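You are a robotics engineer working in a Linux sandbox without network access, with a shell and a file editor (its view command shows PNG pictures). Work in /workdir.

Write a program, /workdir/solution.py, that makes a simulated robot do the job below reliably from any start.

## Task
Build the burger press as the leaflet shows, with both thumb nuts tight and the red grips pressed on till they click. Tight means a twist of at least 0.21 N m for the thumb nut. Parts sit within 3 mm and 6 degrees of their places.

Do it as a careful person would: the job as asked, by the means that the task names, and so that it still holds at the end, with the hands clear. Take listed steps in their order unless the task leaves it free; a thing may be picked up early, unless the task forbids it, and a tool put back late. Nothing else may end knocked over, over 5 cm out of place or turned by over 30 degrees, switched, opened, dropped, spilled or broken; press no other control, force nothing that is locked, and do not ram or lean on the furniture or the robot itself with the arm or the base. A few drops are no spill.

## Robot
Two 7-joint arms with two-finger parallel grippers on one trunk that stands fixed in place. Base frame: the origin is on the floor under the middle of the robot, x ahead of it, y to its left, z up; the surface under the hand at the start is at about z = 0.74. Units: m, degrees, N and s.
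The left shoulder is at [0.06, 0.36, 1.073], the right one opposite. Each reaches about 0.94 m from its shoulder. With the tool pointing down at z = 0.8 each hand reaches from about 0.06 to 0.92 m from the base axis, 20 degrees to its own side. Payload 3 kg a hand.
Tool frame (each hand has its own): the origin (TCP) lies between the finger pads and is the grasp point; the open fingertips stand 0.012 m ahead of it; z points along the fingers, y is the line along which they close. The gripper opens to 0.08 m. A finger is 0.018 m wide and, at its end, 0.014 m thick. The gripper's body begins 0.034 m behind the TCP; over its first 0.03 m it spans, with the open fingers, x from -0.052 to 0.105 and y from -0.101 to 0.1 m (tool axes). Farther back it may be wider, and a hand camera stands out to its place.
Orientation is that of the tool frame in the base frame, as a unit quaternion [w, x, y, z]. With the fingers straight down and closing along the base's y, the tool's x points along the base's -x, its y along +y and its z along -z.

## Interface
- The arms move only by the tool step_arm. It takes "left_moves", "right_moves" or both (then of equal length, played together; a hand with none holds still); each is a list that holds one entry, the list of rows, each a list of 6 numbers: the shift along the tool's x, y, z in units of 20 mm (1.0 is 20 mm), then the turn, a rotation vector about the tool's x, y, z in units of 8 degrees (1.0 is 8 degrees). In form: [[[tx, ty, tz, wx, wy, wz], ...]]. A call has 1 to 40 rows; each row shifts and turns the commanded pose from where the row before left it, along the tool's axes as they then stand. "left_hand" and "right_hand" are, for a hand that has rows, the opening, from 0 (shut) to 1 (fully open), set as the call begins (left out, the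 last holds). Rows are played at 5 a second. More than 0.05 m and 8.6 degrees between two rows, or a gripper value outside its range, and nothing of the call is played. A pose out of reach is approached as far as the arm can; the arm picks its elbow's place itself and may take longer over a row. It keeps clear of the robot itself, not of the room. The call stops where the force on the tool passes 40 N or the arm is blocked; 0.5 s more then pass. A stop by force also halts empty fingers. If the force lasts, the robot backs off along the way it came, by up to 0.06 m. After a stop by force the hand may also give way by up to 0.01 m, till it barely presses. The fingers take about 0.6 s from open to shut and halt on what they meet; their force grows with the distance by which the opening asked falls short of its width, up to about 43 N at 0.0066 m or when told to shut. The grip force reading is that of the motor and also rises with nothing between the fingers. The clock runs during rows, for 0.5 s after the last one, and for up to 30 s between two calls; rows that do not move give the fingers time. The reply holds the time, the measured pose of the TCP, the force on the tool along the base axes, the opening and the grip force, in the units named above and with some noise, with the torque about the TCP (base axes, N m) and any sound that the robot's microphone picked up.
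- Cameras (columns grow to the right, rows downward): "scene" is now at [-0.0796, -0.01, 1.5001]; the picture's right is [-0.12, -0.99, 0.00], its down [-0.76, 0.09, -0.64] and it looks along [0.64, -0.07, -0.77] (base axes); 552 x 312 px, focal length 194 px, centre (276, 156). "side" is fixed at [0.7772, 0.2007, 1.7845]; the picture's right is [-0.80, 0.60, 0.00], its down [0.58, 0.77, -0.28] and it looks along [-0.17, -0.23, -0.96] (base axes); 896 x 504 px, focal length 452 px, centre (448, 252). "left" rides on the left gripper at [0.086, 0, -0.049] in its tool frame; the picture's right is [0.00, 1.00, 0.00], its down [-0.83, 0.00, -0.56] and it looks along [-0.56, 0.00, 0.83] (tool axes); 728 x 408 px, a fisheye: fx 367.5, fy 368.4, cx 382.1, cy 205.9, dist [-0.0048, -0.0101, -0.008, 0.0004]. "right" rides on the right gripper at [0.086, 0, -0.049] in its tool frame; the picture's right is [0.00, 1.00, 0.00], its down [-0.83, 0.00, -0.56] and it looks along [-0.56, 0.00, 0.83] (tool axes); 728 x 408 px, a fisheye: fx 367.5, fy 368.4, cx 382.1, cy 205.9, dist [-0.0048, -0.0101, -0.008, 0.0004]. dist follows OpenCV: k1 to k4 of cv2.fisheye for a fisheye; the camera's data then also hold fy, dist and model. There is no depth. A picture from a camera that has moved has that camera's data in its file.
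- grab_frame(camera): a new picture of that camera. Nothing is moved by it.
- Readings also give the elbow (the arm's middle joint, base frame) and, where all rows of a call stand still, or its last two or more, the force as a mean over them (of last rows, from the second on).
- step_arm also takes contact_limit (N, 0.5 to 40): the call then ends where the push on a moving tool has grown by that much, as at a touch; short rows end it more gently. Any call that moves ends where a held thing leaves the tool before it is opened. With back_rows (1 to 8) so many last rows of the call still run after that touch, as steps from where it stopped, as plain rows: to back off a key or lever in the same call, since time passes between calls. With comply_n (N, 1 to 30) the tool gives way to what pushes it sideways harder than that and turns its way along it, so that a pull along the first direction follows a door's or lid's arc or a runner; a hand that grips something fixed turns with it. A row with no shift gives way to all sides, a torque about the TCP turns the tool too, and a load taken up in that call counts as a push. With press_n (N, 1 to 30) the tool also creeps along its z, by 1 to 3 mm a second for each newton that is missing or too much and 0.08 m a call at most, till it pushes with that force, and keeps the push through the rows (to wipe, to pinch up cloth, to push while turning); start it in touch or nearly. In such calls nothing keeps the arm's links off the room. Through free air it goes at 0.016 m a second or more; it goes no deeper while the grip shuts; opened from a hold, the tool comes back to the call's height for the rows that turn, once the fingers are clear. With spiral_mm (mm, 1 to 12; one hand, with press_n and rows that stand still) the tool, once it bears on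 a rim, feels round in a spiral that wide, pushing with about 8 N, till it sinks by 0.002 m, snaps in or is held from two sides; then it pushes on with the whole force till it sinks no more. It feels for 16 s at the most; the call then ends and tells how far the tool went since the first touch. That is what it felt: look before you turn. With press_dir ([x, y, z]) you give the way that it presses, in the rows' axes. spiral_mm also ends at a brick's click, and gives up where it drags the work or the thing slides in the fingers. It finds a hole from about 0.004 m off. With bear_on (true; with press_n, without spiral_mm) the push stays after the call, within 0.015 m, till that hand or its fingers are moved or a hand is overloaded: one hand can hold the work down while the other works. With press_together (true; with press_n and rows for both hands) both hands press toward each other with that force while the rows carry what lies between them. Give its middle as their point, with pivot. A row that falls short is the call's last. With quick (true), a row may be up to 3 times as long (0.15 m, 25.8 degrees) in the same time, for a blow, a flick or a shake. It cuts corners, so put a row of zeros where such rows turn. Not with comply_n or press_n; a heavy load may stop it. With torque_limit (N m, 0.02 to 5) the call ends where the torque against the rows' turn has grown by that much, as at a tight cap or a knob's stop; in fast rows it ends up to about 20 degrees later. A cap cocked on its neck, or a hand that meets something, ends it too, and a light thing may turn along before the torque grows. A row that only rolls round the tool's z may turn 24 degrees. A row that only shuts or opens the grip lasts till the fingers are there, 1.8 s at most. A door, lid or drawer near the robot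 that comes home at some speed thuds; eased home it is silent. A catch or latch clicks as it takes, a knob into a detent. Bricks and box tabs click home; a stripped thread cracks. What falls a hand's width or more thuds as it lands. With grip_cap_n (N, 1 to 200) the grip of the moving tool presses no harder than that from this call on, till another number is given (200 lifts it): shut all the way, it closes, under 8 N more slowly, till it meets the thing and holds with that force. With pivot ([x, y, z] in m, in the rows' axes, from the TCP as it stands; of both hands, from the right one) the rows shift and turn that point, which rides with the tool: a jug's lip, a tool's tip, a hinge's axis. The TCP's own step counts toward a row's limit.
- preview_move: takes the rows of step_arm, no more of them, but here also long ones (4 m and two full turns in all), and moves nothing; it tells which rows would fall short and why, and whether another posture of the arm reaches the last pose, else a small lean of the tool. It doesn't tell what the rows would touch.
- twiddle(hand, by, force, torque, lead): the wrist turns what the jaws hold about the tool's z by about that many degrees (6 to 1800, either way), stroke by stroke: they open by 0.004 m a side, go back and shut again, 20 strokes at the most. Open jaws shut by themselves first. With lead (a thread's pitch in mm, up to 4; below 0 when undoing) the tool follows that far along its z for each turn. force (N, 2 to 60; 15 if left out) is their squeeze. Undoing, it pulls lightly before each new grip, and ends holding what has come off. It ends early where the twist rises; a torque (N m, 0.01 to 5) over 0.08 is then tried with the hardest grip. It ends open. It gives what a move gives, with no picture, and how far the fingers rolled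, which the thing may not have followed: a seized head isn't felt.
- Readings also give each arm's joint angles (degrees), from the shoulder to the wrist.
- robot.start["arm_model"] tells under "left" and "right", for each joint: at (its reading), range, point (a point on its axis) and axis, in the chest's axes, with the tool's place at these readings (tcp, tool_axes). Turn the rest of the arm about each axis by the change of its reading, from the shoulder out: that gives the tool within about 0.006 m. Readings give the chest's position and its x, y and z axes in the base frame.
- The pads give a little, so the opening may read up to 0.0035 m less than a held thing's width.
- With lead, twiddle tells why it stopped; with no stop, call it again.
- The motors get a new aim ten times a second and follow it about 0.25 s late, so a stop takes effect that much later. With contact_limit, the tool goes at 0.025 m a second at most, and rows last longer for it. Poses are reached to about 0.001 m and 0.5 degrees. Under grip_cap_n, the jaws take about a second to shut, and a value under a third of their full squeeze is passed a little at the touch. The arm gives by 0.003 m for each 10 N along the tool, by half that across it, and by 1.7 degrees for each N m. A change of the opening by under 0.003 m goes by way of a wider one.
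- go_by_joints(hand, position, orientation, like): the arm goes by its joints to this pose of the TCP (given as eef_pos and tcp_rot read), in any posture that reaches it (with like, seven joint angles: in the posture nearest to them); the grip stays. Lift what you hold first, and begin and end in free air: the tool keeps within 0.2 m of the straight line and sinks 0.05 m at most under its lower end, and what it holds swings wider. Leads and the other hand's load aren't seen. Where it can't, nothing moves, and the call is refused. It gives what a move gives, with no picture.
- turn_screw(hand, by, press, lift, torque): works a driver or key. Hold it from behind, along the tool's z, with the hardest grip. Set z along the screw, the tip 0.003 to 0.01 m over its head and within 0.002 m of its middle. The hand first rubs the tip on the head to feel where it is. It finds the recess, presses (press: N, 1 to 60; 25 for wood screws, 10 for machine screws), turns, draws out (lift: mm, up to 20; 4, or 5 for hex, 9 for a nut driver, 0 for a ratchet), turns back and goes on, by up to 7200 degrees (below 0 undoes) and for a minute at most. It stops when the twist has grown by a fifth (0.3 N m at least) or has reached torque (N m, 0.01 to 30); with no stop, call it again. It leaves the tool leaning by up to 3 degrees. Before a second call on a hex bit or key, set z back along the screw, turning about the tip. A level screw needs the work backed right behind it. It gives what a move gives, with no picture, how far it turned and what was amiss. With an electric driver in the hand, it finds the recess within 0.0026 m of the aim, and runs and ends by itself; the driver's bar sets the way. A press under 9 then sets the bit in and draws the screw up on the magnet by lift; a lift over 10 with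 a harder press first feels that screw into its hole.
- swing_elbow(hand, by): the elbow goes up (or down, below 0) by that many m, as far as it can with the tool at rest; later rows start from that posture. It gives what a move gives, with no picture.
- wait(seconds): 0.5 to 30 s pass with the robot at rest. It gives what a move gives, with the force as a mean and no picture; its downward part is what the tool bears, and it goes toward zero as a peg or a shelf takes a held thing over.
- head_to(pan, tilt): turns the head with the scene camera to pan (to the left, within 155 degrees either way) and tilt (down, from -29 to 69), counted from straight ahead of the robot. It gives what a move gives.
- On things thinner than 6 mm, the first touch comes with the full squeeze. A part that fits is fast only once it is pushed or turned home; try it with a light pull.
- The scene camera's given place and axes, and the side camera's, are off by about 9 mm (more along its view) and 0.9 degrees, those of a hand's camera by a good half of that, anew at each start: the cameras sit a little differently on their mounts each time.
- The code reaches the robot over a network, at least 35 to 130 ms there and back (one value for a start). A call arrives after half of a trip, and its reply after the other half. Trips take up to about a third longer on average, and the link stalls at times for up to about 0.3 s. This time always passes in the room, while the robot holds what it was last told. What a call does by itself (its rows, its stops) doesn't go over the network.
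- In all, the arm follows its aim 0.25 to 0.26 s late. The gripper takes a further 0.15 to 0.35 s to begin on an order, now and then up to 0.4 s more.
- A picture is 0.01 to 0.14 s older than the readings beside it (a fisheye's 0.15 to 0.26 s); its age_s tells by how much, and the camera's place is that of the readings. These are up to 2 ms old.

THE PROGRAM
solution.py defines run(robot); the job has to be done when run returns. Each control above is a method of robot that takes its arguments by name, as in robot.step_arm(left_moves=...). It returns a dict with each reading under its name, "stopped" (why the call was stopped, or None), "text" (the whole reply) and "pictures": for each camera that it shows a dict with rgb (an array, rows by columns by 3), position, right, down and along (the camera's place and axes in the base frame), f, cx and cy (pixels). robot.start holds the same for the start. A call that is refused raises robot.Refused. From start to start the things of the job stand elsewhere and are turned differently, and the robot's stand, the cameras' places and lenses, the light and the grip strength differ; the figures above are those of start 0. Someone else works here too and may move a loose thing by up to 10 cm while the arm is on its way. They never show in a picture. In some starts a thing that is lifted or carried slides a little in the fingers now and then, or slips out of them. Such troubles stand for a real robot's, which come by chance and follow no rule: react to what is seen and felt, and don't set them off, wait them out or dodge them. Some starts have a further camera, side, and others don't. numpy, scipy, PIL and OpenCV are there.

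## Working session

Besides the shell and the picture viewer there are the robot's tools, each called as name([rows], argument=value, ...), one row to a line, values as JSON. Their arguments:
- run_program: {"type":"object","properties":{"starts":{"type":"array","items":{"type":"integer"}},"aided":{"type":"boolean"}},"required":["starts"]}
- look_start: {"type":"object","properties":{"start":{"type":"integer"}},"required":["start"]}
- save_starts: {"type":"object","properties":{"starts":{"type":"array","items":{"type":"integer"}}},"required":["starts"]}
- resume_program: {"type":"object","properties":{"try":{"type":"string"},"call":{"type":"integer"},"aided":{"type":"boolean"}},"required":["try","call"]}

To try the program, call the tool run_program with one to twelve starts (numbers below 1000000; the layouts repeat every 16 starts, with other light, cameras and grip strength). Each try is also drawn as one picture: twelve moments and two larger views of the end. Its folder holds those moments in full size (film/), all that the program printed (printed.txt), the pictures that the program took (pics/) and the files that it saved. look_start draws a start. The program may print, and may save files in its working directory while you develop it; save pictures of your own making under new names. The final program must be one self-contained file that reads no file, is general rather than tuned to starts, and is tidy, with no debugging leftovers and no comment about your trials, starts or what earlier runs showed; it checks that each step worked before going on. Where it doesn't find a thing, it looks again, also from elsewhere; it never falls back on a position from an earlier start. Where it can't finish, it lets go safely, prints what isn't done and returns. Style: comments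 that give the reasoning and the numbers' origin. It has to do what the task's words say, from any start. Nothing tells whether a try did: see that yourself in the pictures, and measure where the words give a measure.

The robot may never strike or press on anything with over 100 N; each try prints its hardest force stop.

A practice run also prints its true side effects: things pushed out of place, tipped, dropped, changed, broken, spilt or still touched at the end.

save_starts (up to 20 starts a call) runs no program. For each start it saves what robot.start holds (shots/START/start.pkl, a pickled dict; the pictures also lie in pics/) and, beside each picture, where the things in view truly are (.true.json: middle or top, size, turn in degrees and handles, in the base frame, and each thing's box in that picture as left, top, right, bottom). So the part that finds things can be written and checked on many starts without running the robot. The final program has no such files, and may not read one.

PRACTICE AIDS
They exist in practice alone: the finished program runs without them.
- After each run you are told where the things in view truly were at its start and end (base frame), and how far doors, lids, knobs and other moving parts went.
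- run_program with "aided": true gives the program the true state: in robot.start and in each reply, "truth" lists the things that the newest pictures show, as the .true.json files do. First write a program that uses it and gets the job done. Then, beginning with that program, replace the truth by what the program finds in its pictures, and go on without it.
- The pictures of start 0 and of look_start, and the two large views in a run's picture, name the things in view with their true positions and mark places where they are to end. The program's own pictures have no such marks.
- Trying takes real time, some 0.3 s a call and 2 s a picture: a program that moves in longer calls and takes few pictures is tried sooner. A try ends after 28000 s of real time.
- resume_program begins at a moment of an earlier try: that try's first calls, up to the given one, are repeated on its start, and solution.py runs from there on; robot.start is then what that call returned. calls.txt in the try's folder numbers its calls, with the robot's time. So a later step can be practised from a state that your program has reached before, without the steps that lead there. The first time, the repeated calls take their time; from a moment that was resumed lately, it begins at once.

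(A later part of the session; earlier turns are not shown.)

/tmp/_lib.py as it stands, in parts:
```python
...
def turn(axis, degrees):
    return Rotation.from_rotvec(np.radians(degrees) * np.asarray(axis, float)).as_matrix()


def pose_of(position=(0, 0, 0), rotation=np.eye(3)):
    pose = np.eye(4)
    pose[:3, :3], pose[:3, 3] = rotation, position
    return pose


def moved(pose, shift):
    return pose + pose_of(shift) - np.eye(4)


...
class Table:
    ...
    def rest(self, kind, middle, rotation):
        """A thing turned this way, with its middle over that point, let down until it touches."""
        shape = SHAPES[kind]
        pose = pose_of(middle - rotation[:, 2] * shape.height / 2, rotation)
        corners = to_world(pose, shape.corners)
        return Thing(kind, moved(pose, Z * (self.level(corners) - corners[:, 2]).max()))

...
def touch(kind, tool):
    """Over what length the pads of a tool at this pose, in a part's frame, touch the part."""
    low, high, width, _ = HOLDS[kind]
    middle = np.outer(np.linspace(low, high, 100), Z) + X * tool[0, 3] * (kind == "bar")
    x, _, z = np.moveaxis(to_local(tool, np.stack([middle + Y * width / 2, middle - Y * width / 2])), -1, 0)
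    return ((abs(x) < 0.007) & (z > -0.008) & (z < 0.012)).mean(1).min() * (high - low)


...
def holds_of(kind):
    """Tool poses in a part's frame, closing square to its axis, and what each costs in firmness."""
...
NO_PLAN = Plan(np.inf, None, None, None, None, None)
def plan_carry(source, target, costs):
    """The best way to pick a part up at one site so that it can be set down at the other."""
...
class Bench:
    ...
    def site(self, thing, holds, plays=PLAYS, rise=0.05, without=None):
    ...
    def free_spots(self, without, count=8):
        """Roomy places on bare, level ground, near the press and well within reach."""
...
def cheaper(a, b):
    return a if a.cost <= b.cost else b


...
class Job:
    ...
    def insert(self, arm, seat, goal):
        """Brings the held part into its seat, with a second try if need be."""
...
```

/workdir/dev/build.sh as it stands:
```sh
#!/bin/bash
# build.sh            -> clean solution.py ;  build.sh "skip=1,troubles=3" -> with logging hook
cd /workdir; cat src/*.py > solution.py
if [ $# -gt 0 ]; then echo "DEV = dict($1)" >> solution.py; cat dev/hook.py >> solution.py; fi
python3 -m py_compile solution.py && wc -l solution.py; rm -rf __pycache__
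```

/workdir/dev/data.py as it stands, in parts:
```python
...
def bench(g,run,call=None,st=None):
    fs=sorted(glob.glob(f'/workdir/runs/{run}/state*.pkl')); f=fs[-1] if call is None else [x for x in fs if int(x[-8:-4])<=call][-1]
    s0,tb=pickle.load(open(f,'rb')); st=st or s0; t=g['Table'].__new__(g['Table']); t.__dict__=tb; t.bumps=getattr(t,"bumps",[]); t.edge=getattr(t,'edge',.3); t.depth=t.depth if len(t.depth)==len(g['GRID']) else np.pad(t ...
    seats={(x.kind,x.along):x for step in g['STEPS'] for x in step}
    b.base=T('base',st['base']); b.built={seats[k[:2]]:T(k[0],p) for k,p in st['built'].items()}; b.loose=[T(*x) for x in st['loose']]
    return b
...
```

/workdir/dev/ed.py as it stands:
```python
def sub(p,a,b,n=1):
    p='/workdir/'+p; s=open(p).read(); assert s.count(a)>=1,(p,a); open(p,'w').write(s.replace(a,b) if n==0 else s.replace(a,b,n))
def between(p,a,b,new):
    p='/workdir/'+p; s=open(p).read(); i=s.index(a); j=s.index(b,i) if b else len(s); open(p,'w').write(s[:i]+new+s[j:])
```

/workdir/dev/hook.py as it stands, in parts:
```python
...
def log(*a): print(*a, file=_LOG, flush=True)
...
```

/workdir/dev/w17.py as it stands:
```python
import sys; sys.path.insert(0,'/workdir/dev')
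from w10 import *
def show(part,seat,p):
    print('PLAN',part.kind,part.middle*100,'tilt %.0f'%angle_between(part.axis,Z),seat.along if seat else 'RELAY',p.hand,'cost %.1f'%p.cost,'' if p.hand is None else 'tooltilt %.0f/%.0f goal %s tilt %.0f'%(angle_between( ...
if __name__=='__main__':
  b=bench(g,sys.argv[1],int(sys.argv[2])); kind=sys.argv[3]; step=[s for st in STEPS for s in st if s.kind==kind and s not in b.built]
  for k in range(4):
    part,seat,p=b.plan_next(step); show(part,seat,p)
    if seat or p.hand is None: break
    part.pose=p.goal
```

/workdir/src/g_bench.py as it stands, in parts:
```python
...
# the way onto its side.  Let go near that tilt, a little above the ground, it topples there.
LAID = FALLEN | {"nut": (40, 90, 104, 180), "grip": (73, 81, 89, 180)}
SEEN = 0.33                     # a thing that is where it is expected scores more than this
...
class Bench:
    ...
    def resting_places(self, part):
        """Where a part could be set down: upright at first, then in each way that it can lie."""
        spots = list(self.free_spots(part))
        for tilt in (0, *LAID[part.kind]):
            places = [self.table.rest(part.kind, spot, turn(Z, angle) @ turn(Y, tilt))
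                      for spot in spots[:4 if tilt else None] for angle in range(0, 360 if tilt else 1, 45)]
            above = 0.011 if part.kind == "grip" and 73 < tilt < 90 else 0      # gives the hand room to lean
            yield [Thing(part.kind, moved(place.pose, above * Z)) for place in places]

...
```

```bash
cd /workdir; cat src/h_arm.py
```

```text
grab_frame gives NO readings. Camera STATED place has a ~1mm world bias; the TCP READING is true -> camera position = reading + R*nominal, R from camera axes (quaternion only 3 decimals).
Source modules in src/*.py (concatenated alphabetically -> solution.py); dev/data.py loads them + survey data.
Edge fit + refine_mounts accurate to ~0.2-0.3mm. runs/0xx_startS/mount2.pkl = refined mounts. Colour (log R/G, log B/G, log L rel. wood): mat (-.42,.54), neutral (-.13,.25), green(-.23,-.57), red(.3..1,.16), dark L<-.7.
## Pipeline written (src f_plan, g_bench, h_arm, i_job). dev/build.sh "skip=1,troubles=2,until='ring',state='/workdir/runs/X/stateNNNN.pkl'" builds with dev hook (log.txt, vNNN.pkl views, stateNNNN.pkl for resume at call NNNN); no arg = clean build.
dev/t16.py = offline planner test (bash dev/all.sh t16.py). Leaflet = fitted 60deg plane.
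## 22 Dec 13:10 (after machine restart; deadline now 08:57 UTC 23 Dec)
First runs 012 (33, 39) mostly worked. Other person moves the part that the arm approaches (ring by 9 cm); a plunger slipped out 13 cm up. dev/data.py: view(g,run,n), bench(g,run,call), ready(g,s). t11.py = detection test (bash dev/all.sh t11.py).
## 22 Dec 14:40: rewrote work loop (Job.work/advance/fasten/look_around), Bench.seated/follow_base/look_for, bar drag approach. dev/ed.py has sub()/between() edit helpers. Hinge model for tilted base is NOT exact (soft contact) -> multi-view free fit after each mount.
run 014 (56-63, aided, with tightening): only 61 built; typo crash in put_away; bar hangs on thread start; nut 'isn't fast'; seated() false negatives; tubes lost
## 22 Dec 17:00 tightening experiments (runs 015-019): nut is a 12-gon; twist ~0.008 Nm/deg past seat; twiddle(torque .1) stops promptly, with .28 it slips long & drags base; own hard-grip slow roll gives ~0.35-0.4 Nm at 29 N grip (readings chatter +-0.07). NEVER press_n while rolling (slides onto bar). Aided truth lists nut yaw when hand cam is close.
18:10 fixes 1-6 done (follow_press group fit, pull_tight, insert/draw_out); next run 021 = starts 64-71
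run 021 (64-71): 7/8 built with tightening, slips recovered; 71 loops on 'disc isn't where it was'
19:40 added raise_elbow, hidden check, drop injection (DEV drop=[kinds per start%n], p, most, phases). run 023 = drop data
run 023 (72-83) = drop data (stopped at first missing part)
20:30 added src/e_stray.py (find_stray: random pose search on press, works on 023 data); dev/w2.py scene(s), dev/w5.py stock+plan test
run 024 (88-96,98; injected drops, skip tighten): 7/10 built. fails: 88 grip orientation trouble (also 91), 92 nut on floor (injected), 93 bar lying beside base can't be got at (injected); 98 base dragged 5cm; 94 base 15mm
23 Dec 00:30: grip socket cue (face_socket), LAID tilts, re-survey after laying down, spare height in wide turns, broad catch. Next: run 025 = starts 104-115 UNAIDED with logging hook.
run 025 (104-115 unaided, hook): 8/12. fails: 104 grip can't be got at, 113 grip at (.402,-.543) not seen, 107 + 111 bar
# ---------------------------------------------------------------- moving an arm

ROW_SHIFT, ROW_TURN = 0.045, 8      # just under the most that a row may do
TOUCH = 6                           # newtons: well above the readings' noise, and too little to shift the base


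class Trouble(Exception):
    """Something went otherwise than planned, so the table has to be looked over again."""


def backed(tool, length):
    return moved(tool, -length * tool[:3, 2])


def aside(hand, tool, side):
    """A pose 0.07 m to one side of this one, or as near to that side as the arm reaches."""
    way = side * 0.07 * unit(tool[:3, 1] * [1, 1, 0])
    poses = [moved(tool, turn(Z, angle) @ way) for angle in (0, 30, -30, 60, -60, 90, -90, 180)]
    return next((pose for pose in poses if np.isfinite(strain(hand, pose))), tool)


def line(start, goal, stride=ROW_SHIFT):
    """Poses, a row apart, on the straight way to a goal."""
    twist, shift = turn_between(start, goal), goal[:3, 3] - start[:3, 3]
    count = int(max(np.linalg.norm(shift) / stride, np.linalg.norm(twist) / ROW_TURN)) + 1
    return [pose_of(start[:3, 3] + share * shift, start[:3, :3] @ turn(twist, share))
            for share in np.arange(1, count + 1) / count]


def arc(hand, start, goal, count=0):
    """Poses on the straight way to a goal, turning the way round that the last joint allows."""
    ends = []
    for pose in (start, goal):
        lean = swing(-Z, pose[:3, 2])
        flat = lean.T @ pose[:3, :3] @ DOWN
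        angles = [*Rotation.from_matrix(lean).as_rotvec(), np.arctan2(flat[1, 0], flat[0, 0])]
        ends.append(np.r_[pose[:3, 3], np.degrees(angles)])
    ways = []
    for laps in (0, -1, 1):
        change = ends[1] - ends[0] + np.eye(7)[6] * 360 * laps
        rows = max(np.linalg.norm(change[:3]) / ROW_SHIFT, (np.linalg.norm(change[3:6]) + abs(change[6])) / ROW_TURN)
        steps = ends[0] + np.outer(np.linspace(0, 1, max(int(rows) + 1, count) + 1), change)
        way = np.array([pose_of(step[:3], turn(step[3:6], 1) @ turn(Z, step[6]) @ DOWN) for step in steps])
        ways.append((abs(posture(hand, way)[4]).max() + 0.01 * abs(change[6]), list(way[1:])))
    return min(ways, key=lambda entry: entry[0])[1]


def rows_of(start, poses):
    return [[*(to_local(a, b[:3, 3]) / 0.02).tolist(), *(turn_between(a, b) / 8).tolist()]
            for a, b in zip([start] + poses, poses)]


class Arm:
    """One arm with its camera, and the part that it holds."""

    def __init__(self, robot, hand, reading):
        self.robot, self.hand, self.reading = robot, hand, reading      # the arms share the reading
        self.mount, self.wood = np.zeros(6), None
        # The part, where it came from, the tool's pose in its frame, and the fingers' opening on it.
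        self.load, self.source, self.hold, self.held_at = None, None, None, 0

    @property
    def pose(self):
        w, x, y, z = self.reading[self.hand + "_tcp_rot"]
        return pose_of(self.reading[self.hand + "_eef_pos"], Rotation.from_quat([x, y, z, w]).as_matrix())

    @property
    def opening(self):
        return self.reading[self.hand + "_grip_width"]

    def call(self, control, **arguments):
        """Uses one of the robot's controls; tells why it stopped, if it did."""
        try:
            self.reading.update(getattr(self.robot, control)(**arguments))
        except self.robot.Refused as refusal:
            raise Trouble(f"{control} was refused ({refusal})") from None
        if self.load:
            self.load.pose = self.pose @ np.linalg.inv(self.hold)
            if self.opening < self.held_at - 0.004 or "left the tool" in self.reading["text"]:
                self.reading.update(self.robot.wait(seconds=2))     # for the fingers and the part to come to rest
                kind, self.held_at = self.load.kind, self.opening
                if self.opening < 0.003:
                    self.load = None
                raise Trouble(f"the {kind} slipped")
        return self.reading["stopped"]

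    def step(self, rows, opening=None, **options):
        if opening is not None:
            options[self.hand + "_hand"] = float(min(opening / 0.08, 1))
        return self.call("step_arm", **{self.hand + "_moves": [rows]}, **options)

    def follow(self, poses, **options):
        """Goes through these poses, counting from where the tool truly is."""
        while poses:
            poses = line(self.pose, poses[0]) + poses[1:]
            if self.step(rows_of(self.pose, poses[:40]), **options):
                return self.reading["stopped"]
            poses = poses[40:]
        return None

    def glide(self, goal, limit=TOUCH, stride=0.005):
        """Goes slowly straight to a goal; tells whether it touched something on the way."""
        return bool(self.follow(line(self.pose, goal, stride), contact_limit=limit))

    def lifted(self, tool, clear):
        """A tool pose raised, if need be, until the hand and its load are above the clear height."""
        points = [to_world(tool, hand_corners(0.08).reshape(-1, 3)), [posture(self.hand, tool)[0] - 0.08 * Z]]
        if self.load:
            points.append(to_world(tool @ np.linalg.inv(self.hold), self.load.shape.corners))
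        return moved(tool, Z * max(clear - np.vstack(points)[:, 2].min(), 0))

    def rise(self, clear):
        goal = self.lifted(self.pose, clear)
        if distance(self.pose, goal) > 0.003 and self.follow(line(self.pose, goal, 0.015)):
            raise Trouble(f"the {self.hand} hand was held up as it rose")

    def raise_elbow(self):
        """The elbow wanders as the arm moves; hanging to one side, it would shorten the reach."""
        shoulder = SHOULDER[self.hand]
        sideways = unit(np.cross(Z, posture(self.hand, self.pose)[0] - shoulder))
        if abs((self.reading[self.hand + "_elbow"] - shoulder) @ sideways) > 0.09:
            self.call("swing_elbow", hand=self.hand, by=0.25)

    def travel(self, goal, clear, opening=None):
        """Rises over everything and goes across, to above a goal."""
        # In a wide turn of a slanting hand, the joints don't keep step, and its corners may dip.
        slanting = max(self.pose[2, 2], goal[2, 2]) > -0.87
        spare = 0.03 if slanting and np.linalg.norm(turn_between(self.pose, goal)) > 40 else 0
        self.rise(clear + spare)
        for _ in range(2):
            *across, end = arc(self.hand, self.pose, self.lifted(goal, clear))
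            way = [self.pose, *(self.lifted(tool, clear + spare) for tool in across), end]
            if self.follow([tool for a, b in zip(way, way[1:]) for tool in line(a, b)], opening=opening):
                raise Trouble(f"the {self.hand} arm was stopped on its way")
            self.raise_elbow()
            if distance(self.pose, end) < 0.015 and np.linalg.norm(turn_between(self.pose, end)) < 4:
                return
        raise Trouble(f"the {self.hand} arm fell short")

    def set_fingers(self, opening):
        self.step([[0] * 6] * 2, opening)

    def bearing(self):
        """The force on the tool along the held part's axis, and the torque about the part's y axis."""
        self.step([[0] * 6] * 3)
        _, across, along = self.load.pose[:3, :3].T
        return np.array([along @ self.reading[self.hand + "_ft_force"], across @ self.reading[self.hand + "_torque"]])

    def roll(self, degrees, pace):
        """Turns about the fingers, by about pace degrees a row; gives the twist that opposes it."""
        count = int(abs(degrees) / pace) + 1
        self.step([[0, 0, 0, 0, 0, float(degrees / count / 8)]] * count)
        return -self.pose[:3, 2] @ self.reading[self.hand + "_torque"]

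    def let_go(self):
        """Opens a little and draws back along the fingers, so that they brush nothing."""
        self.load = None
        self.set_fingers(self.opening + 2 * PLAYS[-1] + 0.001)
        self.follow(line(self.pose, backed(self.pose, 0.045), 0.01))

    def look(self, settled=False):
        if not settled:
            self.call("wait", seconds=0.5)      # a picture is up to 0.26 s older than the readings
        view = View(self.robot.grab_frame(camera=self.hand)["pictures"][self.hand], self.reading, self.hand, self.mount)
        if self.wood is not None:
            classify(view, self.wood)
        return view
```

```bash
cd /workdir && export OMP_NUM_THREADS=1 OPENBLAS_NUM_THREADS=1; cat > dev/w21.py <<'E'
import sys; sys.path.insert(0,'/workdir/dev')
from w17 import *
b=bench(g,'025_start104',554); part=b.loose[0]; holds,costs=holds_of('grip')
spots=list(b.free_spots(part))
pitch=np.degrees(np.arctan2(-holds[:,0,2],-holds[:,2,2]))
for sp in spots[int(sys.argv[1]):4:2]:
    src=b.site(b.table.rest('grip',sp,turn(Y,180)),holds,without=part)
    for tilt,lift in ((89,.011),(89,.018),(93,.011),(93,.014),(97,.005)):
        best=NO_PLAN
        for a in range(0,360,90):
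            t=b.table.rest('grip',spots[0],turn(Z,a)@turn(Y,tilt)); t.pose=moved(t.pose,lift*Z)
            best=cheaper(best,plan_carry(src,b.site(t,holds,without=part),costs))
        print(sp.round(2),tilt,lift,'%.1f'%best.cost,'' if best.hand is None else (best.hand,round(np.degrees(np.arctan2(-best.hold[0,2],-best.hold[2,2]))),best.hold[:3,3].round(4),round(touch('grip',best.hold),4)),flush=True)
E
python3 dev/w21.py 0 & python3 dev/w21.py 1 > /tmp/o1; wait; cat /tmp/o1; sed -n 124,126p src/c_shape.py
```

```text
[0.6 0.  0. ] 89 0.011 13.2 ('right', 152, array([0., 0., 0.]), np.float64(0.011))
[0.6 0.  0. ] 89 0.018 10.2 ('right', 152, array([0., 0., 0.]), np.float64(0.011))
[0.6 0.  0. ] 93 0.011 9.6 ('right', 152, array([0., 0., 0.]), np.float64(0.0089))
[0.6 0.  0. ] 93 0.014 9.3 ('right', 152, array([0., 0., 0.]), np.float64(0.0089))
[0.6 0.  0. ] 97 0.005 8.9 ('right', 152, array([0., 0., 0.]), np.float64(0.0089))
[0.7 0.  0. ] 89 0.011 inf 
[0.7 0.  0. ] 89 0.018 inf 
[0.7 0.  0. ] 93 0.011 10.4 ('right', -128, array([-0.,  0.,  0.]), np.float64(0.0098))
[0.7 0.  0. ] 93 0.014 9.8 ('left', -128, array([-0.,  0.,  0.]), np.float64(0.0058))
[0.7 0.  0. ] 97 0.005 9.4 ('left', -128, array([-0.,  0.,  0.]), np.float64(0.0058))
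[ 0.5 -0.   0. ] 89 0.011 inf 
[ 0.5 -0.   0. ] 89 0.018 inf 
[ 0.5 -0.   0. ] 93 0.011 10.3 ('left', -128, array([-0.,  0.,  0.]), np.float64(0.0098))
[ 0.5 -0.   0. ] 93 0.014 9.3 ('left', -128, array([-0.,  0.,  0.]), np.float64(0.0058))
[ 0.5 -0.   0. ] 97 0.005 8.9 ('left', -128, array([-0.,  0.,  0.]), np.float64(0.0058))
[ 0.4 -0.1  0. ] 89 0.011 inf 
[ 0.4 -0.1  0. ] 89 0.018 inf 
[ 0.4 -0.1  0. ] 93 0.011 10.0 ('right', -128, array([-0.,  0.,  0.]), np.float64(0.0098))
[ 0.4 -0.1  0. ] 93 0.014 9.1 ('left', -128, array([-0.,  0.,  0.]), np.float64(0.0058))
[ 0.4 -0.1  0. ] 97 0.005 8.7 ('left', -128, array([-0.,  0.,  0.]), np.float64(0.0058))
    "grip": Shape([(0, [(12.5, 0), (12.8, 13), (15.2, 13), (17.7, 16.4), (18.1, 20.5), (17.7, 24.4),
                        (15.6, 28.3), (11.2, 31), (5, 32.1)])], marks=[(0, 6, 0, -1)]),
}
```

```bash
cd /workdir && export OMP_NUM_THREADS=1 OPENBLAS_NUM_THREADS=1; python3 - <<'E'
import sys; sys.path.insert(0,'dev')
from ed import *
sub('src/g_bench.py','"grip": (73, 81, 89, 180)','"grip": (73, 85, 93, 180)')
sub('src/g_bench.py','above = 0.011 if part.kind == "grip" and 73 < tilt < 90 else 0 ','above = 0.012 if part.kind == "grip" and 73 < tilt < 95 else 0 ')
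E
grep -n "0.012 if" src/g_bench.py; cat dev/hook.py; bash dev/build.sh "troubles=8,state='/workdir/runs/025_start104/state0554.pkl'"; ls runs/025_start104/state*
```

```text
197:            above = 0.012 if part.kind == "grip" and 73 < tilt < 95 else 0      # gives the hand room to lean


# ======== DEV HOOK
import pickle, time, os, sys, traceback
np.set_printoptions(suppress=True, linewidth=250, precision=4)
_LOG = open('log.txt', 'w'); _N = [0]; _V = [0]; _JOB = []
def log(*a): print(*a, file=_LOG, flush=True)
def r1(x, k=1000): return np.round(np.asarray(x) * k, 1).tolist()
class _Robot:
    def __init__(s, r): s.r = r; s.start = r.start; s.Refused = r.Refused; s.truth = r.start.get('truth')
    def __getattr__(s, name):
        def f(**a):
            _N[0] += 1
            if name == 'twiddle' and DEV.get('skip'): raise _Skip()
            L = getattr(s.r, name)(**a)
            s.truth = L.get('truth', s.truth)
            if name not in ('grab_frame', 'wait'):
                hs = [h for h in HANDS if h + '_moves' in a or a.get('hand') == h]; h = hs[0]
                extra = [l[:150] for l in L['text'].split('\n') if not l.startswith(('time_s', 'left_', 'right_', 'chest', 'head', 'stops so far', 'truth')) and 'joints allow' not in l]
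                ex = ' | '.join(extra).replace('the force on the tool changed by as much as was asked; the commanded pose now lies on the row\'s line, as far along as t', 'TOUCH')
                log(f' #{_N[0]} {L["time_s"]} {h[0]}', len(a[h + '_moves'][0]) if name == 'step_arm' else name, {k: (round(v, 2) if isinstance(v, float) else v) for k, v in a.items() if 'moves' not in k and k not in ('press_dir', 'hand')} or '',
                    L[h + '_eef_pos'], 'F', L[h + '_ft_force'], 'w', L[h + '_grip_width'], 'j', [round(x) for x in L[h + '_joint angles'][3:]], ex[:260])
            return L
        return f
class _Skip(Exception): pass
def _wrap(cls, name, fn):
    old = getattr(cls, name)
    setattr(cls, name, lambda s, *a, **k: fn(old, s, *a, **k))
def _truth(job, t):
    T = job.arms['left'].robot.truth
    if not T: return ''
    K = {'press base':'base','mould disc':'disc','mould ring':'ring','plunger':'plunger','bridge bar':'bar','spacer tube':'tube','palm grip':'grip','thumb nut':'nut'}
    c = [x for x in T if K.get(x['name']) == t.kind]
    if not c: return ''
    x = min(c, key=lambda x: np.linalg.norm(t.middle - x['centre'])); return f"ERR {r1(t.middle - x['centre'])} tilt {angle_between(t.axis, Z):.1f}/{x['tilt']}"
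def _state(job):
    b = job.bench
    return dict(base=b.base.pose if b.base else None, built={tuple(s): t.pose for s, t in b.built.items()}, loose=[(t.kind, t.pose) for t in b.loose],
                arms={h: (a.mount, a.wood, a.load.kind if a.load else None, a.hold) for h, a in job.arms.items()}, tight=[tuple(s) for s in b.fast], doubted=[(t.kind, t.pose) for t in b.doubted], surveys=job.surveys)
def _look(old, s, **k):
    v = old(s, **k); _V[0] += 1; v.n = _V[0]
    d = {x: y for x, y in v.__dict__.items() if x not in ('rgb', 'usable', 'classes')}; d['png'] = cv2.imencode('.png', v.rgb)[1]
    pickle.dump((d, _state(_JOB[0]) if _JOB[0].bench.table else None, s.robot.truth), open(f'v{v.n:03d}.pkl', 'wb'))
    return v
_wrap(Arm, 'look', _look)
def _glide(old, s, goal, *a, **k):
    r = old(s, goal, *a, **k); log('    miss', r1(s.pose[:3, 3] - goal[:3, 3]), r1(turn_between(goal, s.pose), 1)); return r
_wrap(Arm, 'glide', _glide)
def _loose(old, s, part, views):
    m = part.middle
    try: old(s, part, views)
    finally: log(f'  LOOSE v{views[-1].n}', part.kind, 'moved', r1(part.middle - m), f'cred {credibility(part, views[-1:], neighbours(part, s.bench.things)):.2f}', _truth(s, part))
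_wrap(Job, 'check_loose', _loose)
def _hold(old, s, arm, view):
    h = arm.hold; e = Thing(arm.load.kind, np.linalg.inv(h)); r = old(s, arm, view); n = Thing(e.kind, np.linalg.inv(arm.hold))
    log(f'  HOLD v{view.n}', e.kind, 'SLID' if r else '', 'foot by', r1(n.pose[:3, 3] - e.pose[:3, 3]), r1(turn_between(e.pose, n.pose), 1), f'agr {agreement([arm.load], [view]):.2f}', _truth(s, arm.load)); return r
_wrap(Job, 'check_hold', _hold)
def _aim(old, s, arm, seat, spin):
    g = old(s, arm, seat, spin); log('  AIM off seat', r1(g[:3, 3] - s.bench.seat_pose(seat, seat.let_go)[:3, 3])); return g
_wrap(Job, 'aim', _aim)
_lo = Job.lower
def _lower(arm, seat, goal):
    n = _N[0]; r = _lo(arm, seat, goal); log('  LOWER', seat.kind, r, 'calls', _N[0] - n + 3, 'off', r1(arm.load.pose[:3, 3] - goal[:3, 3])); return r
Job.lower = staticmethod(_lower)
def _bear(old, s):
    r = old(s); log('  BEAR', np.round(r, 2)); return r
_wrap(Arm, 'bearing', _bear)
def _roll(old, s, d, pace):
    r = old(s, d, pace); log(f'  TWIST {r:.2f} grip', s.reading[s.hand + '_grasp_force']); return r
_wrap(Arm, 'roll', _roll)
def _seated(old, s, seat, views):
    r = old(s, seat, views); t = Thing(seat.kind, s.seat_pose(seat, seat.rest + .6 * PERCH.get(seat.kind, 0))); c = best_views(t.middle, views); o = [x for x in neighbours(t, s.things) if x is not s.built.get(seat)]
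    fit([t], c, o, (0.003, 0.002, 0.001, 0.0005), (0.005, 0.005, 0.005, 5, 5, 5))
    if len(views) < 5 or (r is None) == (seat in s.built): log(f'  SEATED v{views[-1].n}', seat.kind, seat.along, r is not None, r1(to_local(s.seat_pose(seat, seat.rest), t.pose[:3, 3])), f'agr {agreement([t], c, o):.2f}', _truth(_JOB[0], t))
    return r
_wrap(Bench, 'seated', _seated)
def _follow(old, s, views, hiding=(), guesses=()):
    p = s.base.pose; r = old(s, views, hiding, guesses)
    log(f'  {"BASE" if len(views) > 1 else "PRESS"} v{views[-1].n}', r, 'moved', r1(s.base.pose[:3, 3] - p[:3, 3]), r1(turn_between(p, s.base.pose), 1), f'agr {agreement(s.press, best_views(s.base.middle, views), [*s.loose, *hiding]):.2f}', _truth(_JOB[0], s.base)); return r
_wrap(Bench, 'follow_press', _follow)
_LASTV = [None]
def _look2(old, s, **k): _LASTV[0] = old(s, **k); return _LASTV[0]
_wrap(Arm, 'look', _look2)
def _next(old, s, seats):
    pickle.dump((_state(_JOB[0]), s.table.__dict__), open(f'state{_N[0]:04d}.pkl', 'wb'))
    t0 = time.time(); part, seat, p = old(s, seats)
    log(f'PLAN call {_N[0]}', part.kind, r1(part.middle, 100), seat.along if seat else 'RELAY', p.hand, f'cost {p.cost:.1f} {time.time() - t0:.1f}s', '' if p.hand is None else
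        f'tilt {angle_between(-(p.start @ p.hold)[:3, 2], Z):.0f} pitch {np.degrees(np.arctan2(-p.hold[0, 2], -p.hold[2, 2])):.0f} at {r1(p.hold[:3, 3])} open {p.approach.opening:.3f} drag {np.linalg.norm(p.approach.drag):.3f} goal {r1(p.goal[:3, 3], 100)}')
    return part, seat, p
_wrap(Bench, 'plan_next', _next)
def _stock(old, s, views, *a):
    t0 = time.time(); old(s, views, *a); log(f'STOCK v{views[-1].n} missing', s.missing(), f'{time.time() - t0:.0f}s', ' '.join(f'{t.kind[:2]}{t.middle[0]*100:.0f},{t.middle[1]*100:.0f}' + (f'/{angle_between(t.axis, Z):.0f}' if t.axis[2] < .9999 else '') for t in s.things if t not in s.built.values()))
_wrap(Bench, 'take_stock', _stock)
def _fasten(old, s, seat):
    log(f'TIGHTEN call {_N[0]}'); pickle.dump((_state(s), s.bench.table.__dict__), open(f'state{_N[0]:04d}.pkl', 'wb'))
    if DEV.get('skip') and seat.kind == 'nut': s.bench.fast.add(seat)
    else: old(s, seat)
_wrap(Job, 'fasten', _fasten)
_ti = Trouble.__init__
def _tinit(s, m): log('TROUBLE', m); _ti(s, m)
Trouble.__init__ = _tinit
def _init(old, s, robot): old(s, robot); _JOB.append(s)
_wrap(Job, '__init__', _init)
def _first(old, s):
    if not DEV.get('state'): return old(s)
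    st, tb = pickle.load(open(DEV['state'], 'rb')); t = Table.__new__(Table); t.__dict__ = tb; b = s.bench; b.table = t; _N[0] = int(DEV['state'][-8:-4])
    seats = {(x.kind, x.along): x for step in STEPS for x in step}
    b.base = Thing('base', st['base']); b.built = {seats[k[:2]]: Thing(k[0], p) for k, p in st['built'].items()}; b.loose = [Thing(*x) for x in st['loose']]
    for h, a in s.arms.items(): a.mount, a.wood = st['arms'][h][:2]
    b.handled = set(KIT); t.edge = getattr(t, 'edge', .3); t.depth = np.pad(t.depth, ((len(GRID) - len(t.depth), 0), (0, 0)), 'edge'); b.fast = {seats[k[:2]] for k in st['tight']}; b.doubted = [Thing(*x) for x in st.get('doubted', [])]; s.surveys = st['surveys']
_wrap(Job, 'first_survey', _first)
class _Stop(BaseException): pass
_TR = [0]
def _empty(old, s):
    _TR[0] += 1
    if _TR[0] > DEV.get('troubles', 99): raise _Stop()
    old(s)
_wrap(Job, 'empty_hands', _empty)
def _adv(old, s, seats):
    if seats[0].kind == DEV.get('until'): raise _Stop()
    return old(s, seats)
_wrap(Job, 'advance', _adv)
import random
_START = int(os.getcwd().split('start')[-1]) if 'start' in os.getcwd().split('/')[-1] else 0
_RND = random.Random(_START * 7 + 1); _DROP = [None]; _ND = collections.Counter()
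def _pick(old, s, arm, part, plan):
    old(s, arm, part, plan); d = DEV.get('drop')
    if d:
        kinds = d[_START % len(d)].split(); _DROP[0] = None
        if part.kind in kinds and _ND[part.kind] < DEV.get('most', 4) and _RND.random() < DEV.get('p', .7): _DROP[0] = _RND.choice(DEV.get('phases', (1, 1, 1, 2, 3))); _ND[part.kind] += 1
_wrap(Job, 'pick', _pick)
def _fol(old, s, poses, **k):
    if s.load and _DROP[0] is not None:
        across = np.linalg.norm((poses[-1][:3, 3] - s.pose[:3, 3])[:2]) > .02; ph = _DROP[0]
        if ph == 0 or (ph in (1, 3) and across) or (ph == 2 and 'contact_limit' in k):
            _DROP[0] = None; n = len(poses); i = 0 if ph == 2 else _RND.randrange(n) if ph != 1 else max(n - _RND.choice((1, 2, 3, 4)), 0); kind = s.load.kind
            s.load = None
            if i: old(s, poses[:i], **k)
            s.step(rows_of(s.pose, line(s.pose, poses[i]) + poses[i + 1:i + 3]), s.opening + .008); s.call('wait', seconds=2); s.set_fingers(0)
            raise Trouble(f'the {kind} DROPPED phase {ph} row {i}/{n}')
    return old(s, poses, **k)
_wrap(Arm, 'follow', _fol)
def _search(old, s, views=()):
    old(s, views); T = s.arms['left'].robot.truth
    if s.bench.missing() and DEV.get('drop'): log('LOST', s.bench.missing()); raise _Stop()
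_wrap(Job, 'search', _search)
def _tb(old, s):
    try: old(s)
    except Exception: log(traceback.format_exc()); raise
_wrap(Job, 'work', _tb); _wrap(Job, 'first_survey', _tb)
_run = run
def run(robot):
    try: _run(_Robot(robot))
    except _Stop: print('dev stop')
    except Exception: log(traceback.format_exc()); print(traceback.format_exc()[-400:])
    log('END')
2284 solution.py
runs/025_start104/state0022.pkl
runs/025_start104/state0051.pkl
runs/025_start104/state0079.pkl
runs/025_start104/state0109.pkl
runs/025_start104/state0138.pkl
runs/025_start104/state0166.pkl
runs/025_start104/state0195.pkl
runs/025_start104/state0225.pkl
runs/025_start104/state0253.pkl
runs/025_start104/state0279.pkl
runs/025_start104/state0307.pkl
runs/025_start104/state0335.pkl
runs/025_start104/state0348.pkl
runs/025_start104/state0380.pkl
runs/025_start104/state0407.pkl
runs/025_start104/state0433.pkl
runs/025_start104/state0467.pkl
runs/025_start104/state0501.pkl
runs/025_start104/state0527.pkl
runs/025_start104/state0554.pkl
runs/025_start104/state0578.pkl
runs/025_start104/state0602.pkl
runs/025_start104/state0626.pkl
runs/025_start104/state0651.pkl
runs/025_start104/state0676.pkl
runs/025_start104/state0701.pkl
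runs/025_start104/state0726.pkl
runs/025_start104/state0752.pkl
runs/025_start104/state0777.pkl
runs/025_start104/state0802.pkl
runs/025_start104/state0827.pkl
```

```bash
cd /workdir && python3 - <<'E'
import sys; sys.path.insert(0,'dev')
from ed import *
sub('dev/hook.py',"""    g = old(s, arm, seat, spin); log(""","""    g = old(s, arm, seat, spin)
    if DEV.get('aimerr'): e = DEV['aimerr'].pop(0); g = g @ pose_of((e[0] / 1e3, e[1] / 1e3, 0), turn(Z, e[2]))
    log(""")
E
bash dev/build.sh "troubles=2,until='nut',state='/workdir/runs/025_start111/state0329.pkl'"
```

```text
2286 solution.py
```

resume_program(try="025_start111", call=329)

```text
start 111: the program ran to its end; ended at 600 s after 38 calls; force stops 0; side effects: none; picture: runs/027_start111/film.png
truly, at the start (base frame, m): press base middle [0.588, 0.03, 0.815], turned -90.0 degrees; mould disc middle [0.534, 0.282, 0.755], turned -1.0 degrees; mould ring middle [0.532, 0.389, 0.77], turned -5.0 degrees; plunger middle [0.563, -0.175, 0.796], turned -90.0 degrees; mould disc middle [0.642, 0.262, 0.755], turned -35.0 degrees; mould ring middle [0.692, 0.081, 0.77], turned -159.0 degrees; plunger middle [0.475, -0.054, 0.791], turned 35.0 degrees; mould disc middle [0.768, 0.276, 0.755], turned -81.0 degrees; mould ring middle [0.473, 0.171, 0.76], turned -23.0 degrees; plunger middle [0.765, -0.171, 0.796], turned -157.0 degrees; bridge bar middle [0.768, 0.03, 0.756], turned -89.0 degrees; spacer tube middle [0.482, 0.243, 0.775], turned -86.0 degrees; spacer tube middle [0.638, -0.216, 0.785], turned -149.0 degrees; palm grip middle [0.581, -0.319, 0.766], turned -145.0 degrees; palm grip middle [0.785, -0.289, 0.766], turned 2.0 degrees; palm grip middle [0.664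, -0.278, 0.766], turned 111.0 degrees
truly, at the end (base frame, m): press base middle [0.588, 0.03, 0.815], turned -90.0 degrees; mould disc middle [0.588, 0.03, 0.774], turned 32.0 degrees; mould ring middle [0.588, 0.029, 0.789], turned -70.0 degrees; plunger middle [0.588, 0.03, 0.826], turned -92.0 degrees; mould disc middle [0.588, 0.108, 0.774], turned -37.0 degrees; mould ring middle [0.588, -0.048, 0.789], turned -176.0 degrees; plunger middle [0.588, 0.108, 0.826], turned 84.0 degrees; mould disc middle [0.588, -0.048, 0.774], turned -103.0 degrees; mould ring middle [0.589, 0.108, 0.789], turned -24.0 degrees; plunger middle [0.588, -0.048, 0.826], turned -139.0 degrees; bridge bar middle [0.588, 0.031, 0.845], turned -90.0 degrees; spacer tube middle [0.588, 0.156, 0.804], turned -100.0 degrees; spacer tube middle [0.588, -0.095, 0.804], turned -177.0 degrees; palm grip middle [0.581, -0.319, 0.766], turned -145.0 degrees; palm grip middle [0.785, -0.289, 0.766], turned 2.0 degrees; palm grip middle [0.664, -0.278, 0.766], turned 111.0 degrees
dev stop
```

```bash
cd /workdir && cut -c1-190 runs/027_start111/log.txt | tail -48
```

```text
PLAN call 329 bar [76.8, 3.0, 75.6] 0.0 left cost 6.2 0.6s tilt 0 pitch -0 at [0.0, 0.0, 15.0] open 0.080 drag 0.021 goal [58.8, 3.0, 83.9]
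 #330 547.5 r 11  [0.4207, -0.5173, 1.0817] F [0.5, 0.5, -0.4] w 0.0284 j [145, -1, 63, -23] 
 #331 551.0 l 14 {'left_hand': 1.0} [0.7478, 0.0296, 0.9084] F [1.5, 0.8, -0.8] w 0.0798 j [67, 4, 64, -65] 
 #332 555.4 l 19 {'contact_limit': 6} [0.7495, 0.0303, 0.8154] F [-1.1, 0.7, 0.4] w 0.0798 j [66, 4, 56, -65] 
    miss [2.4, 0.6, 0.4] [-0.2, 0.2, 0.1]
  LOOSE v1 bar moved [0.3, -0.2, -0.0] cred 0.88 
 #335 559.4 l 11 {'contact_limit': 6} [0.7465, 0.0296, 0.7647] F [-0.2, -0.5, -0.8] w 0.0798 j [64, 4, 52, -65] 
    miss [-0.9, 0.1, -0.3] [-0.2, 0.2, 0.1]
  LOOSE v2 bar moved [0.0, -0.0, -0.0] cred 0.81 
 #338 562.4 l 2 {'left_hand': 0.0} [0.7461, 0.0288, 0.7656] F [-1.2, 1.7, 3.3] w 0.0297 j [64, 4, 52, -65] 
 #339 564.9 l 10  [0.7466, 0.0297, 0.9145] F [0.1, -0.3, -3.6] w 0.0297 j [67, 4, 64, -65] 
 #340 566.9 l 6  [0.5164, 0.1, 0.916] F [-0.3, 0.2, -2.2] w 0.0297 j [132, 1, 39, -61] 
 #343 569.6 l 4  [0.6579, 0.0298, 0.9151] F [-0.1, -0.3, -2.5] w 0.0297 j [95, 3, 52, -63] 
  HOLD v4 bar  foot by [0.5, 0.3, 0.0] [-0.0, -0.0, -0.0] agr 0.70 
  BASE v4 True moved [0.5, -0.9, 0.0] [0.0, -0.0, -0.1] agr 0.39 
 #346 573.1 l 2  [0.5884, 0.0296, 0.9177] F [0.0, -0.2, -2.3] w 0.0297 j [110, 2, 46, -60] 
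  AIM off seat [0.0, 0.0, 0.0]
 #347 574.1 l 2 {'contact_limit': 6} [0.5886, 0.028, 0.9066] F [0.1, 0.8, -1.4] w 0.0297 j [110, 2, 46, -59] 
    miss [0.3, -1.1, -1.4] [0.0, 0.4, -0.2]
 #348 574.9 l 1 {'contact_limit': 6} [0.5886, 0.0297, 0.9034] F [-0.2, 0.5, -2.2] w 0.0297 j [111, 2, 45, -60] 
    miss [0.3, 0.6, 0.4] [-0.0, -0.2, 0.3]
 #349 575.7 l 1 {'contact_limit': 6} [0.589, 0.0292, 0.8988] F [0.3, -0.2, -2.3] w 0.0297 j [111, 2, 44, -59] 
    miss [0.7, 0.1, -0.2] [0.0, -0.1, -0.2]
 #350 576.9 l 3  [0.5889, 0.0287, 0.8987] F [0.4, -0.1, -3.4] w 0.0297 j [111, 2, 44, -59] 
  BEAR [-3.4   0.01]
 #351 578.0 l 3  [0.5879, 0.0291, 0.8939] F [-0.6, 0.4, -2.4] w 0.0297 j [111, 2, 44, -59] 
 #352 579.2 l 3  [0.588, 0.0291, 0.894] F [-0.4, 1.9, -2.7] w 0.0297 j [111, 2, 44, -59] 
  BEAR [-2.7   0.02]
 #353 582.2 l 15 {'contact_limit': 6} [0.5887, 0.0291, 0.8666] F [0.8, -0.2, -1.8] w 0.0297 j [111, 2, 41, -59] stopped in row 12 (left hand): TOUCH
    miss [0.7, 0.0, 15.6] [0.0, 0.0, 0.0]
 #354 583.4 l 6 {'contact_limit': 6} [0.5887, 0.0291, 0.8666] F [-0.8, 0.1, -3.4] w 0.0297 j [111, 2, 41, -59] stopped in row 3 (left hand): TOUCHh
    miss [0.0, 0.0, 15.6] [0.0, 0.0, 0.0]
 #355 588.6 l 2 {'press_n': 10, 'spiral_mm': 4} [0.5878, 0.0305, 0.8544] F [0.5, -0.4, -2.6] w 0.0297 j [111, 2, 39, -59] the left tool went since the first touch: [-0.0006, 0.0014, -0.012] 
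 #356 589.9 l 2 {'contact_limit': 6} [0.588, 0.0305, 0.8544] F [0.0, -0.5, -2.8] w 0.0297 j [111, 2, 39, -59] stopped in row 2 (left hand): TOUCHh
    miss [0.2, 0.0, 3.4] [0.0, 0.0, -0.0]
  LOWER bar True calls 7 off [-0.3, 1.4, 0.4]
 #357 591.6 l 2 {'left_hand': 0.48} [0.588, 0.0305, 0.8544] F [0.2, 0.7, -0.1] w 0.0388 j [111, 2, 39, -59] 
 #358 593.2 l 5  [0.5876, 0.0307, 0.8988] F [1.4, 0.2, -0.5] w 0.0388 j [111, 1, 44, -59] 
 #361 595.2 l 1  [0.5884, 0.0308, 0.9083] F [-0.1, 0.7, -0.8] w 0.0388 j [111, 1, 45, -59] 
 #362 596.2 l 2  [0.6552, 0.0297, 0.9105] F [-0.5, -0.2, 0.1] w 0.0388 j [96, 2, 51, -62] 
 #365 598.9 l 4  [0.5173, 0.0325, 0.9106] F [-0.7, 0.5, -0.9] w 0.0388 j [124, 0, 40, -54] 
  BASE v7 True moved [-0.2, -0.3, 0.0] [-0.0, -0.0, -0.0] agr 0.45 
  SEATED v7 bar 0.0 True [1.2, -0.1, -0.5] agr 0.75 
END
```

```bash
cd /workdir && bash dev/build.sh "troubles=2,until='nut',aimerr=[(0,1.8,0.8)],state='/workdir/runs/025_start111/state0329.pkl'"
```

```text
2286 solution.py
```

resume_program(try="025_start111", call=329)

```text
start 111: the program ran to its end; ended at 609 s after 43 calls; force stops 0; side effects: none; picture: runs/028_start111/film.png
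truly, at the start (base frame, m): press base middle [0.588, 0.03, 0.815], turned -90.0 degrees; mould disc middle [0.534, 0.282, 0.755], turned -1.0 degrees; mould ring middle [0.532, 0.389, 0.77], turned -5.0 degrees; plunger middle [0.563, -0.175, 0.796], turned -90.0 degrees; mould disc middle [0.642, 0.262, 0.755], turned -35.0 degrees; mould ring middle [0.692, 0.081, 0.77], turned -159.0 degrees; plunger middle [0.475, -0.054, 0.791], turned 35.0 degrees; mould disc middle [0.768, 0.276, 0.755], turned -81.0 degrees; mould ring middle [0.473, 0.171, 0.76], turned -23.0 degrees; plunger middle [0.765, -0.171, 0.796], turned -157.0 degrees; bridge bar middle [0.768, 0.03, 0.756], turned -89.0 degrees; spacer tube middle [0.482, 0.243, 0.775], turned -86.0 degrees; spacer tube middle [0.638, -0.216, 0.785], turned -149.0 degrees; palm grip middle [0.581, -0.319, 0.766], turned -145.0 degrees; palm grip middle [0.785, -0.289, 0.766], turned 2.0 degrees; palm grip middle [0.664, -0.278, 0.766], turned 111.0 degrees
truly, at the end (base frame, m): press base middle [0.588, 0.03, 0.815], turned -90.0 degrees; mould ring middle [0.588, 0.029, 0.789], turned -70.0 degrees; plunger middle [0.588, 0.03, 0.826], turned -92.0 degrees; mould ring middle [0.588, -0.048, 0.789], turned -176.0 degrees; plunger middle [0.588, 0.108, 0.826], turned 84.0 degrees; mould ring middle [0.589, 0.108, 0.789], turned -24.0 degrees; plunger middle [0.588, -0.048, 0.826], turned -139.0 degrees; bridge bar middle [0.588, 0.03, 0.845], turned -90.0 degrees; spacer tube middle [0.588, 0.155, 0.804], turned -100.0 degrees; spacer tube middle [0.588, -0.095, 0.804], turned -177.0 degrees; palm grip middle [0.581, -0.319, 0.766], turned -145.0 degrees; palm grip middle [0.785, -0.289, 0.766],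 turned 2.0 degrees; palm grip middle [0.664, -0.278, 0.766], turned 111.0 degrees; thumb nut middle [0.49, -0.141, 0.753], turned -53.0 degrees; thumb nut middle [0.493, -0.24, 0.753], turned -50.0 degrees; prep board middle [0.653, 0.03, 0.745], turned -90.0 degrees
dev stop
```

```bash
cd /workdir; d=$(ls -d runs/* | tail -1); echo $d; sed -n '/AIM/,$p' $d/log.txt | grep -v miss | cut -c1-130 | head -60
```

```text
runs/028_start111
  AIM off seat [1.8, -0.0, -0.0]
 #347 573.5 l 2 {'contact_limit': 6} [0.5906, 0.0278, 0.907] F [-0.6, 0.2, -2.7] w 0.0299 j [110, 2, 45, -58] 
 #348 574.3 l 1 {'contact_limit': 6} [0.5906, 0.0285, 0.9035] F [1.1, -0.6, -2.7] w 0.0299 j [110, 2, 45, -58] 
 #349 575.0 l 1 {'contact_limit': 6} [0.5908, 0.0285, 0.8986] F [0.1, 0.0, -2.3] w 0.0299 j [110, 2, 44, -58] 
 #350 576.2 l 3  [0.5908, 0.0284, 0.8988] F [0.3, -0.9, -2.5] w 0.0299 j [110, 2, 44, -58] 
  BEAR [-2.5   0.02]
 #351 577.4 l 3  [0.5898, 0.0286, 0.896] F [0.2, 2.0, 3.5] w 0.0299 j [110, 2, 44, -59] 
 #352 578.6 l 3  [0.5899, 0.0284, 0.8941] F [-0.3, 2.0, 0.5] w 0.0299 j [111, 2, 44, -59] 
  BEAR [ 0.52 -0.26]
 #353 579.4 l 1  [0.5888, 0.0284, 0.8939] F [0.0, 0.8, -0.7] w 0.0299 j [111, 2, 44, -59] 
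 #354 580.6 l 3  [0.5888, 0.0284, 0.894] F [-0.5, 1.6, -1.3] w 0.0299 j [111, 2, 44, -59] 
  BEAR [-1.29 -0.22]
 #355 581.4 l 1  [0.5914, 0.0285, 0.894] F [-1.0, 1.0, -2.6] w 0.0299 j [110, 2, 44, -58] 
 #356 582.6 l 3  [0.5914, 0.0286, 0.894] F [-0.6, -0.2, -3.1] w 0.0299 j [110, 2, 44, -59] 
  BEAR [-3.1 -0. ]
 #357 583.9 l 15 {'contact_limit': 6} [0.5913, 0.0292, 0.8895] F [0.6, -0.6, -2.8] w 0.0299 j [110, 3, 43, -59] stopped in row 4 (
 #358 585.1 l 13 {'contact_limit': 6} [0.592, 0.0293, 0.8883] F [-0.2, 0.4, -1.6] w 0.0299 j [110, 2, 43, -58] stopped in row 3 (l
 #359 586.2 l 13 {'contact_limit': 6} [0.592, 0.0293, 0.8883] F [-0.2, -0.1, -2.8] w 0.0299 j [110, 2, 43, -58] stopped in row 3 (
 #360 597.6 l 2 {'press_n': 10, 'spiral_mm': 4} [0.5886, 0.0295, 0.8543] F [-0.2, -0.3, -2.2] w 0.0299 j [110, 1, 41, -58] the lef
 #361 598.9 l 2 {'contact_limit': 6} [0.5886, 0.0296, 0.8543] F [-0.1, -0.5, -2.2] w 0.0299 j [110, 1, 41, -58] stopped in row 2 (
  LOWER bar True calls 8 off [-1.8, 1.3, 0.5]
 #362 600.8 l 2 {'left_hand': 0.49} [0.5886, 0.0295, 0.8542] F [-0.3, -0.6, 0.7] w 0.0387 j [110, 1, 41, -58] 
 #363 602.4 l 5  [0.5889, 0.0287, 0.8986] F [0.6, 0.4, -0.4] w 0.0387 j [109, 1, 46, -58] 
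 #366 604.3 l 1  [0.5891, 0.0291, 0.9093] F [0.0, -0.7, 0.1] w 0.0387 j [109, 0, 47, -58] 
 #367 605.3 l 2  [0.6596, 0.0281, 0.9087] F [0.2, -1.1, 0.7] w 0.0387 j [93, 1, 54, -61] 
 #370 607.9 l 4  [0.5205, 0.0279, 0.9094] F [0.6, -0.3, -0.2] w 0.0387 j [122, -1, 42, -53] 
  BASE v7 True moved [-0.4, -0.6, 0.0] [-0.0, -0.0, 0.0] agr 0.43 
  SEATED v7 bar 0.0 True [1.1, -0.3, -0.7] agr 0.74 
END
```

```bash
cd /workdir && bash dev/build.sh "troubles=2,until='nut',aimerr=[(2.2,-2.0,-0.4)],state='/workdir/runs/025_start111/state0329.pkl'"
```

```text
2286 solution.py
```

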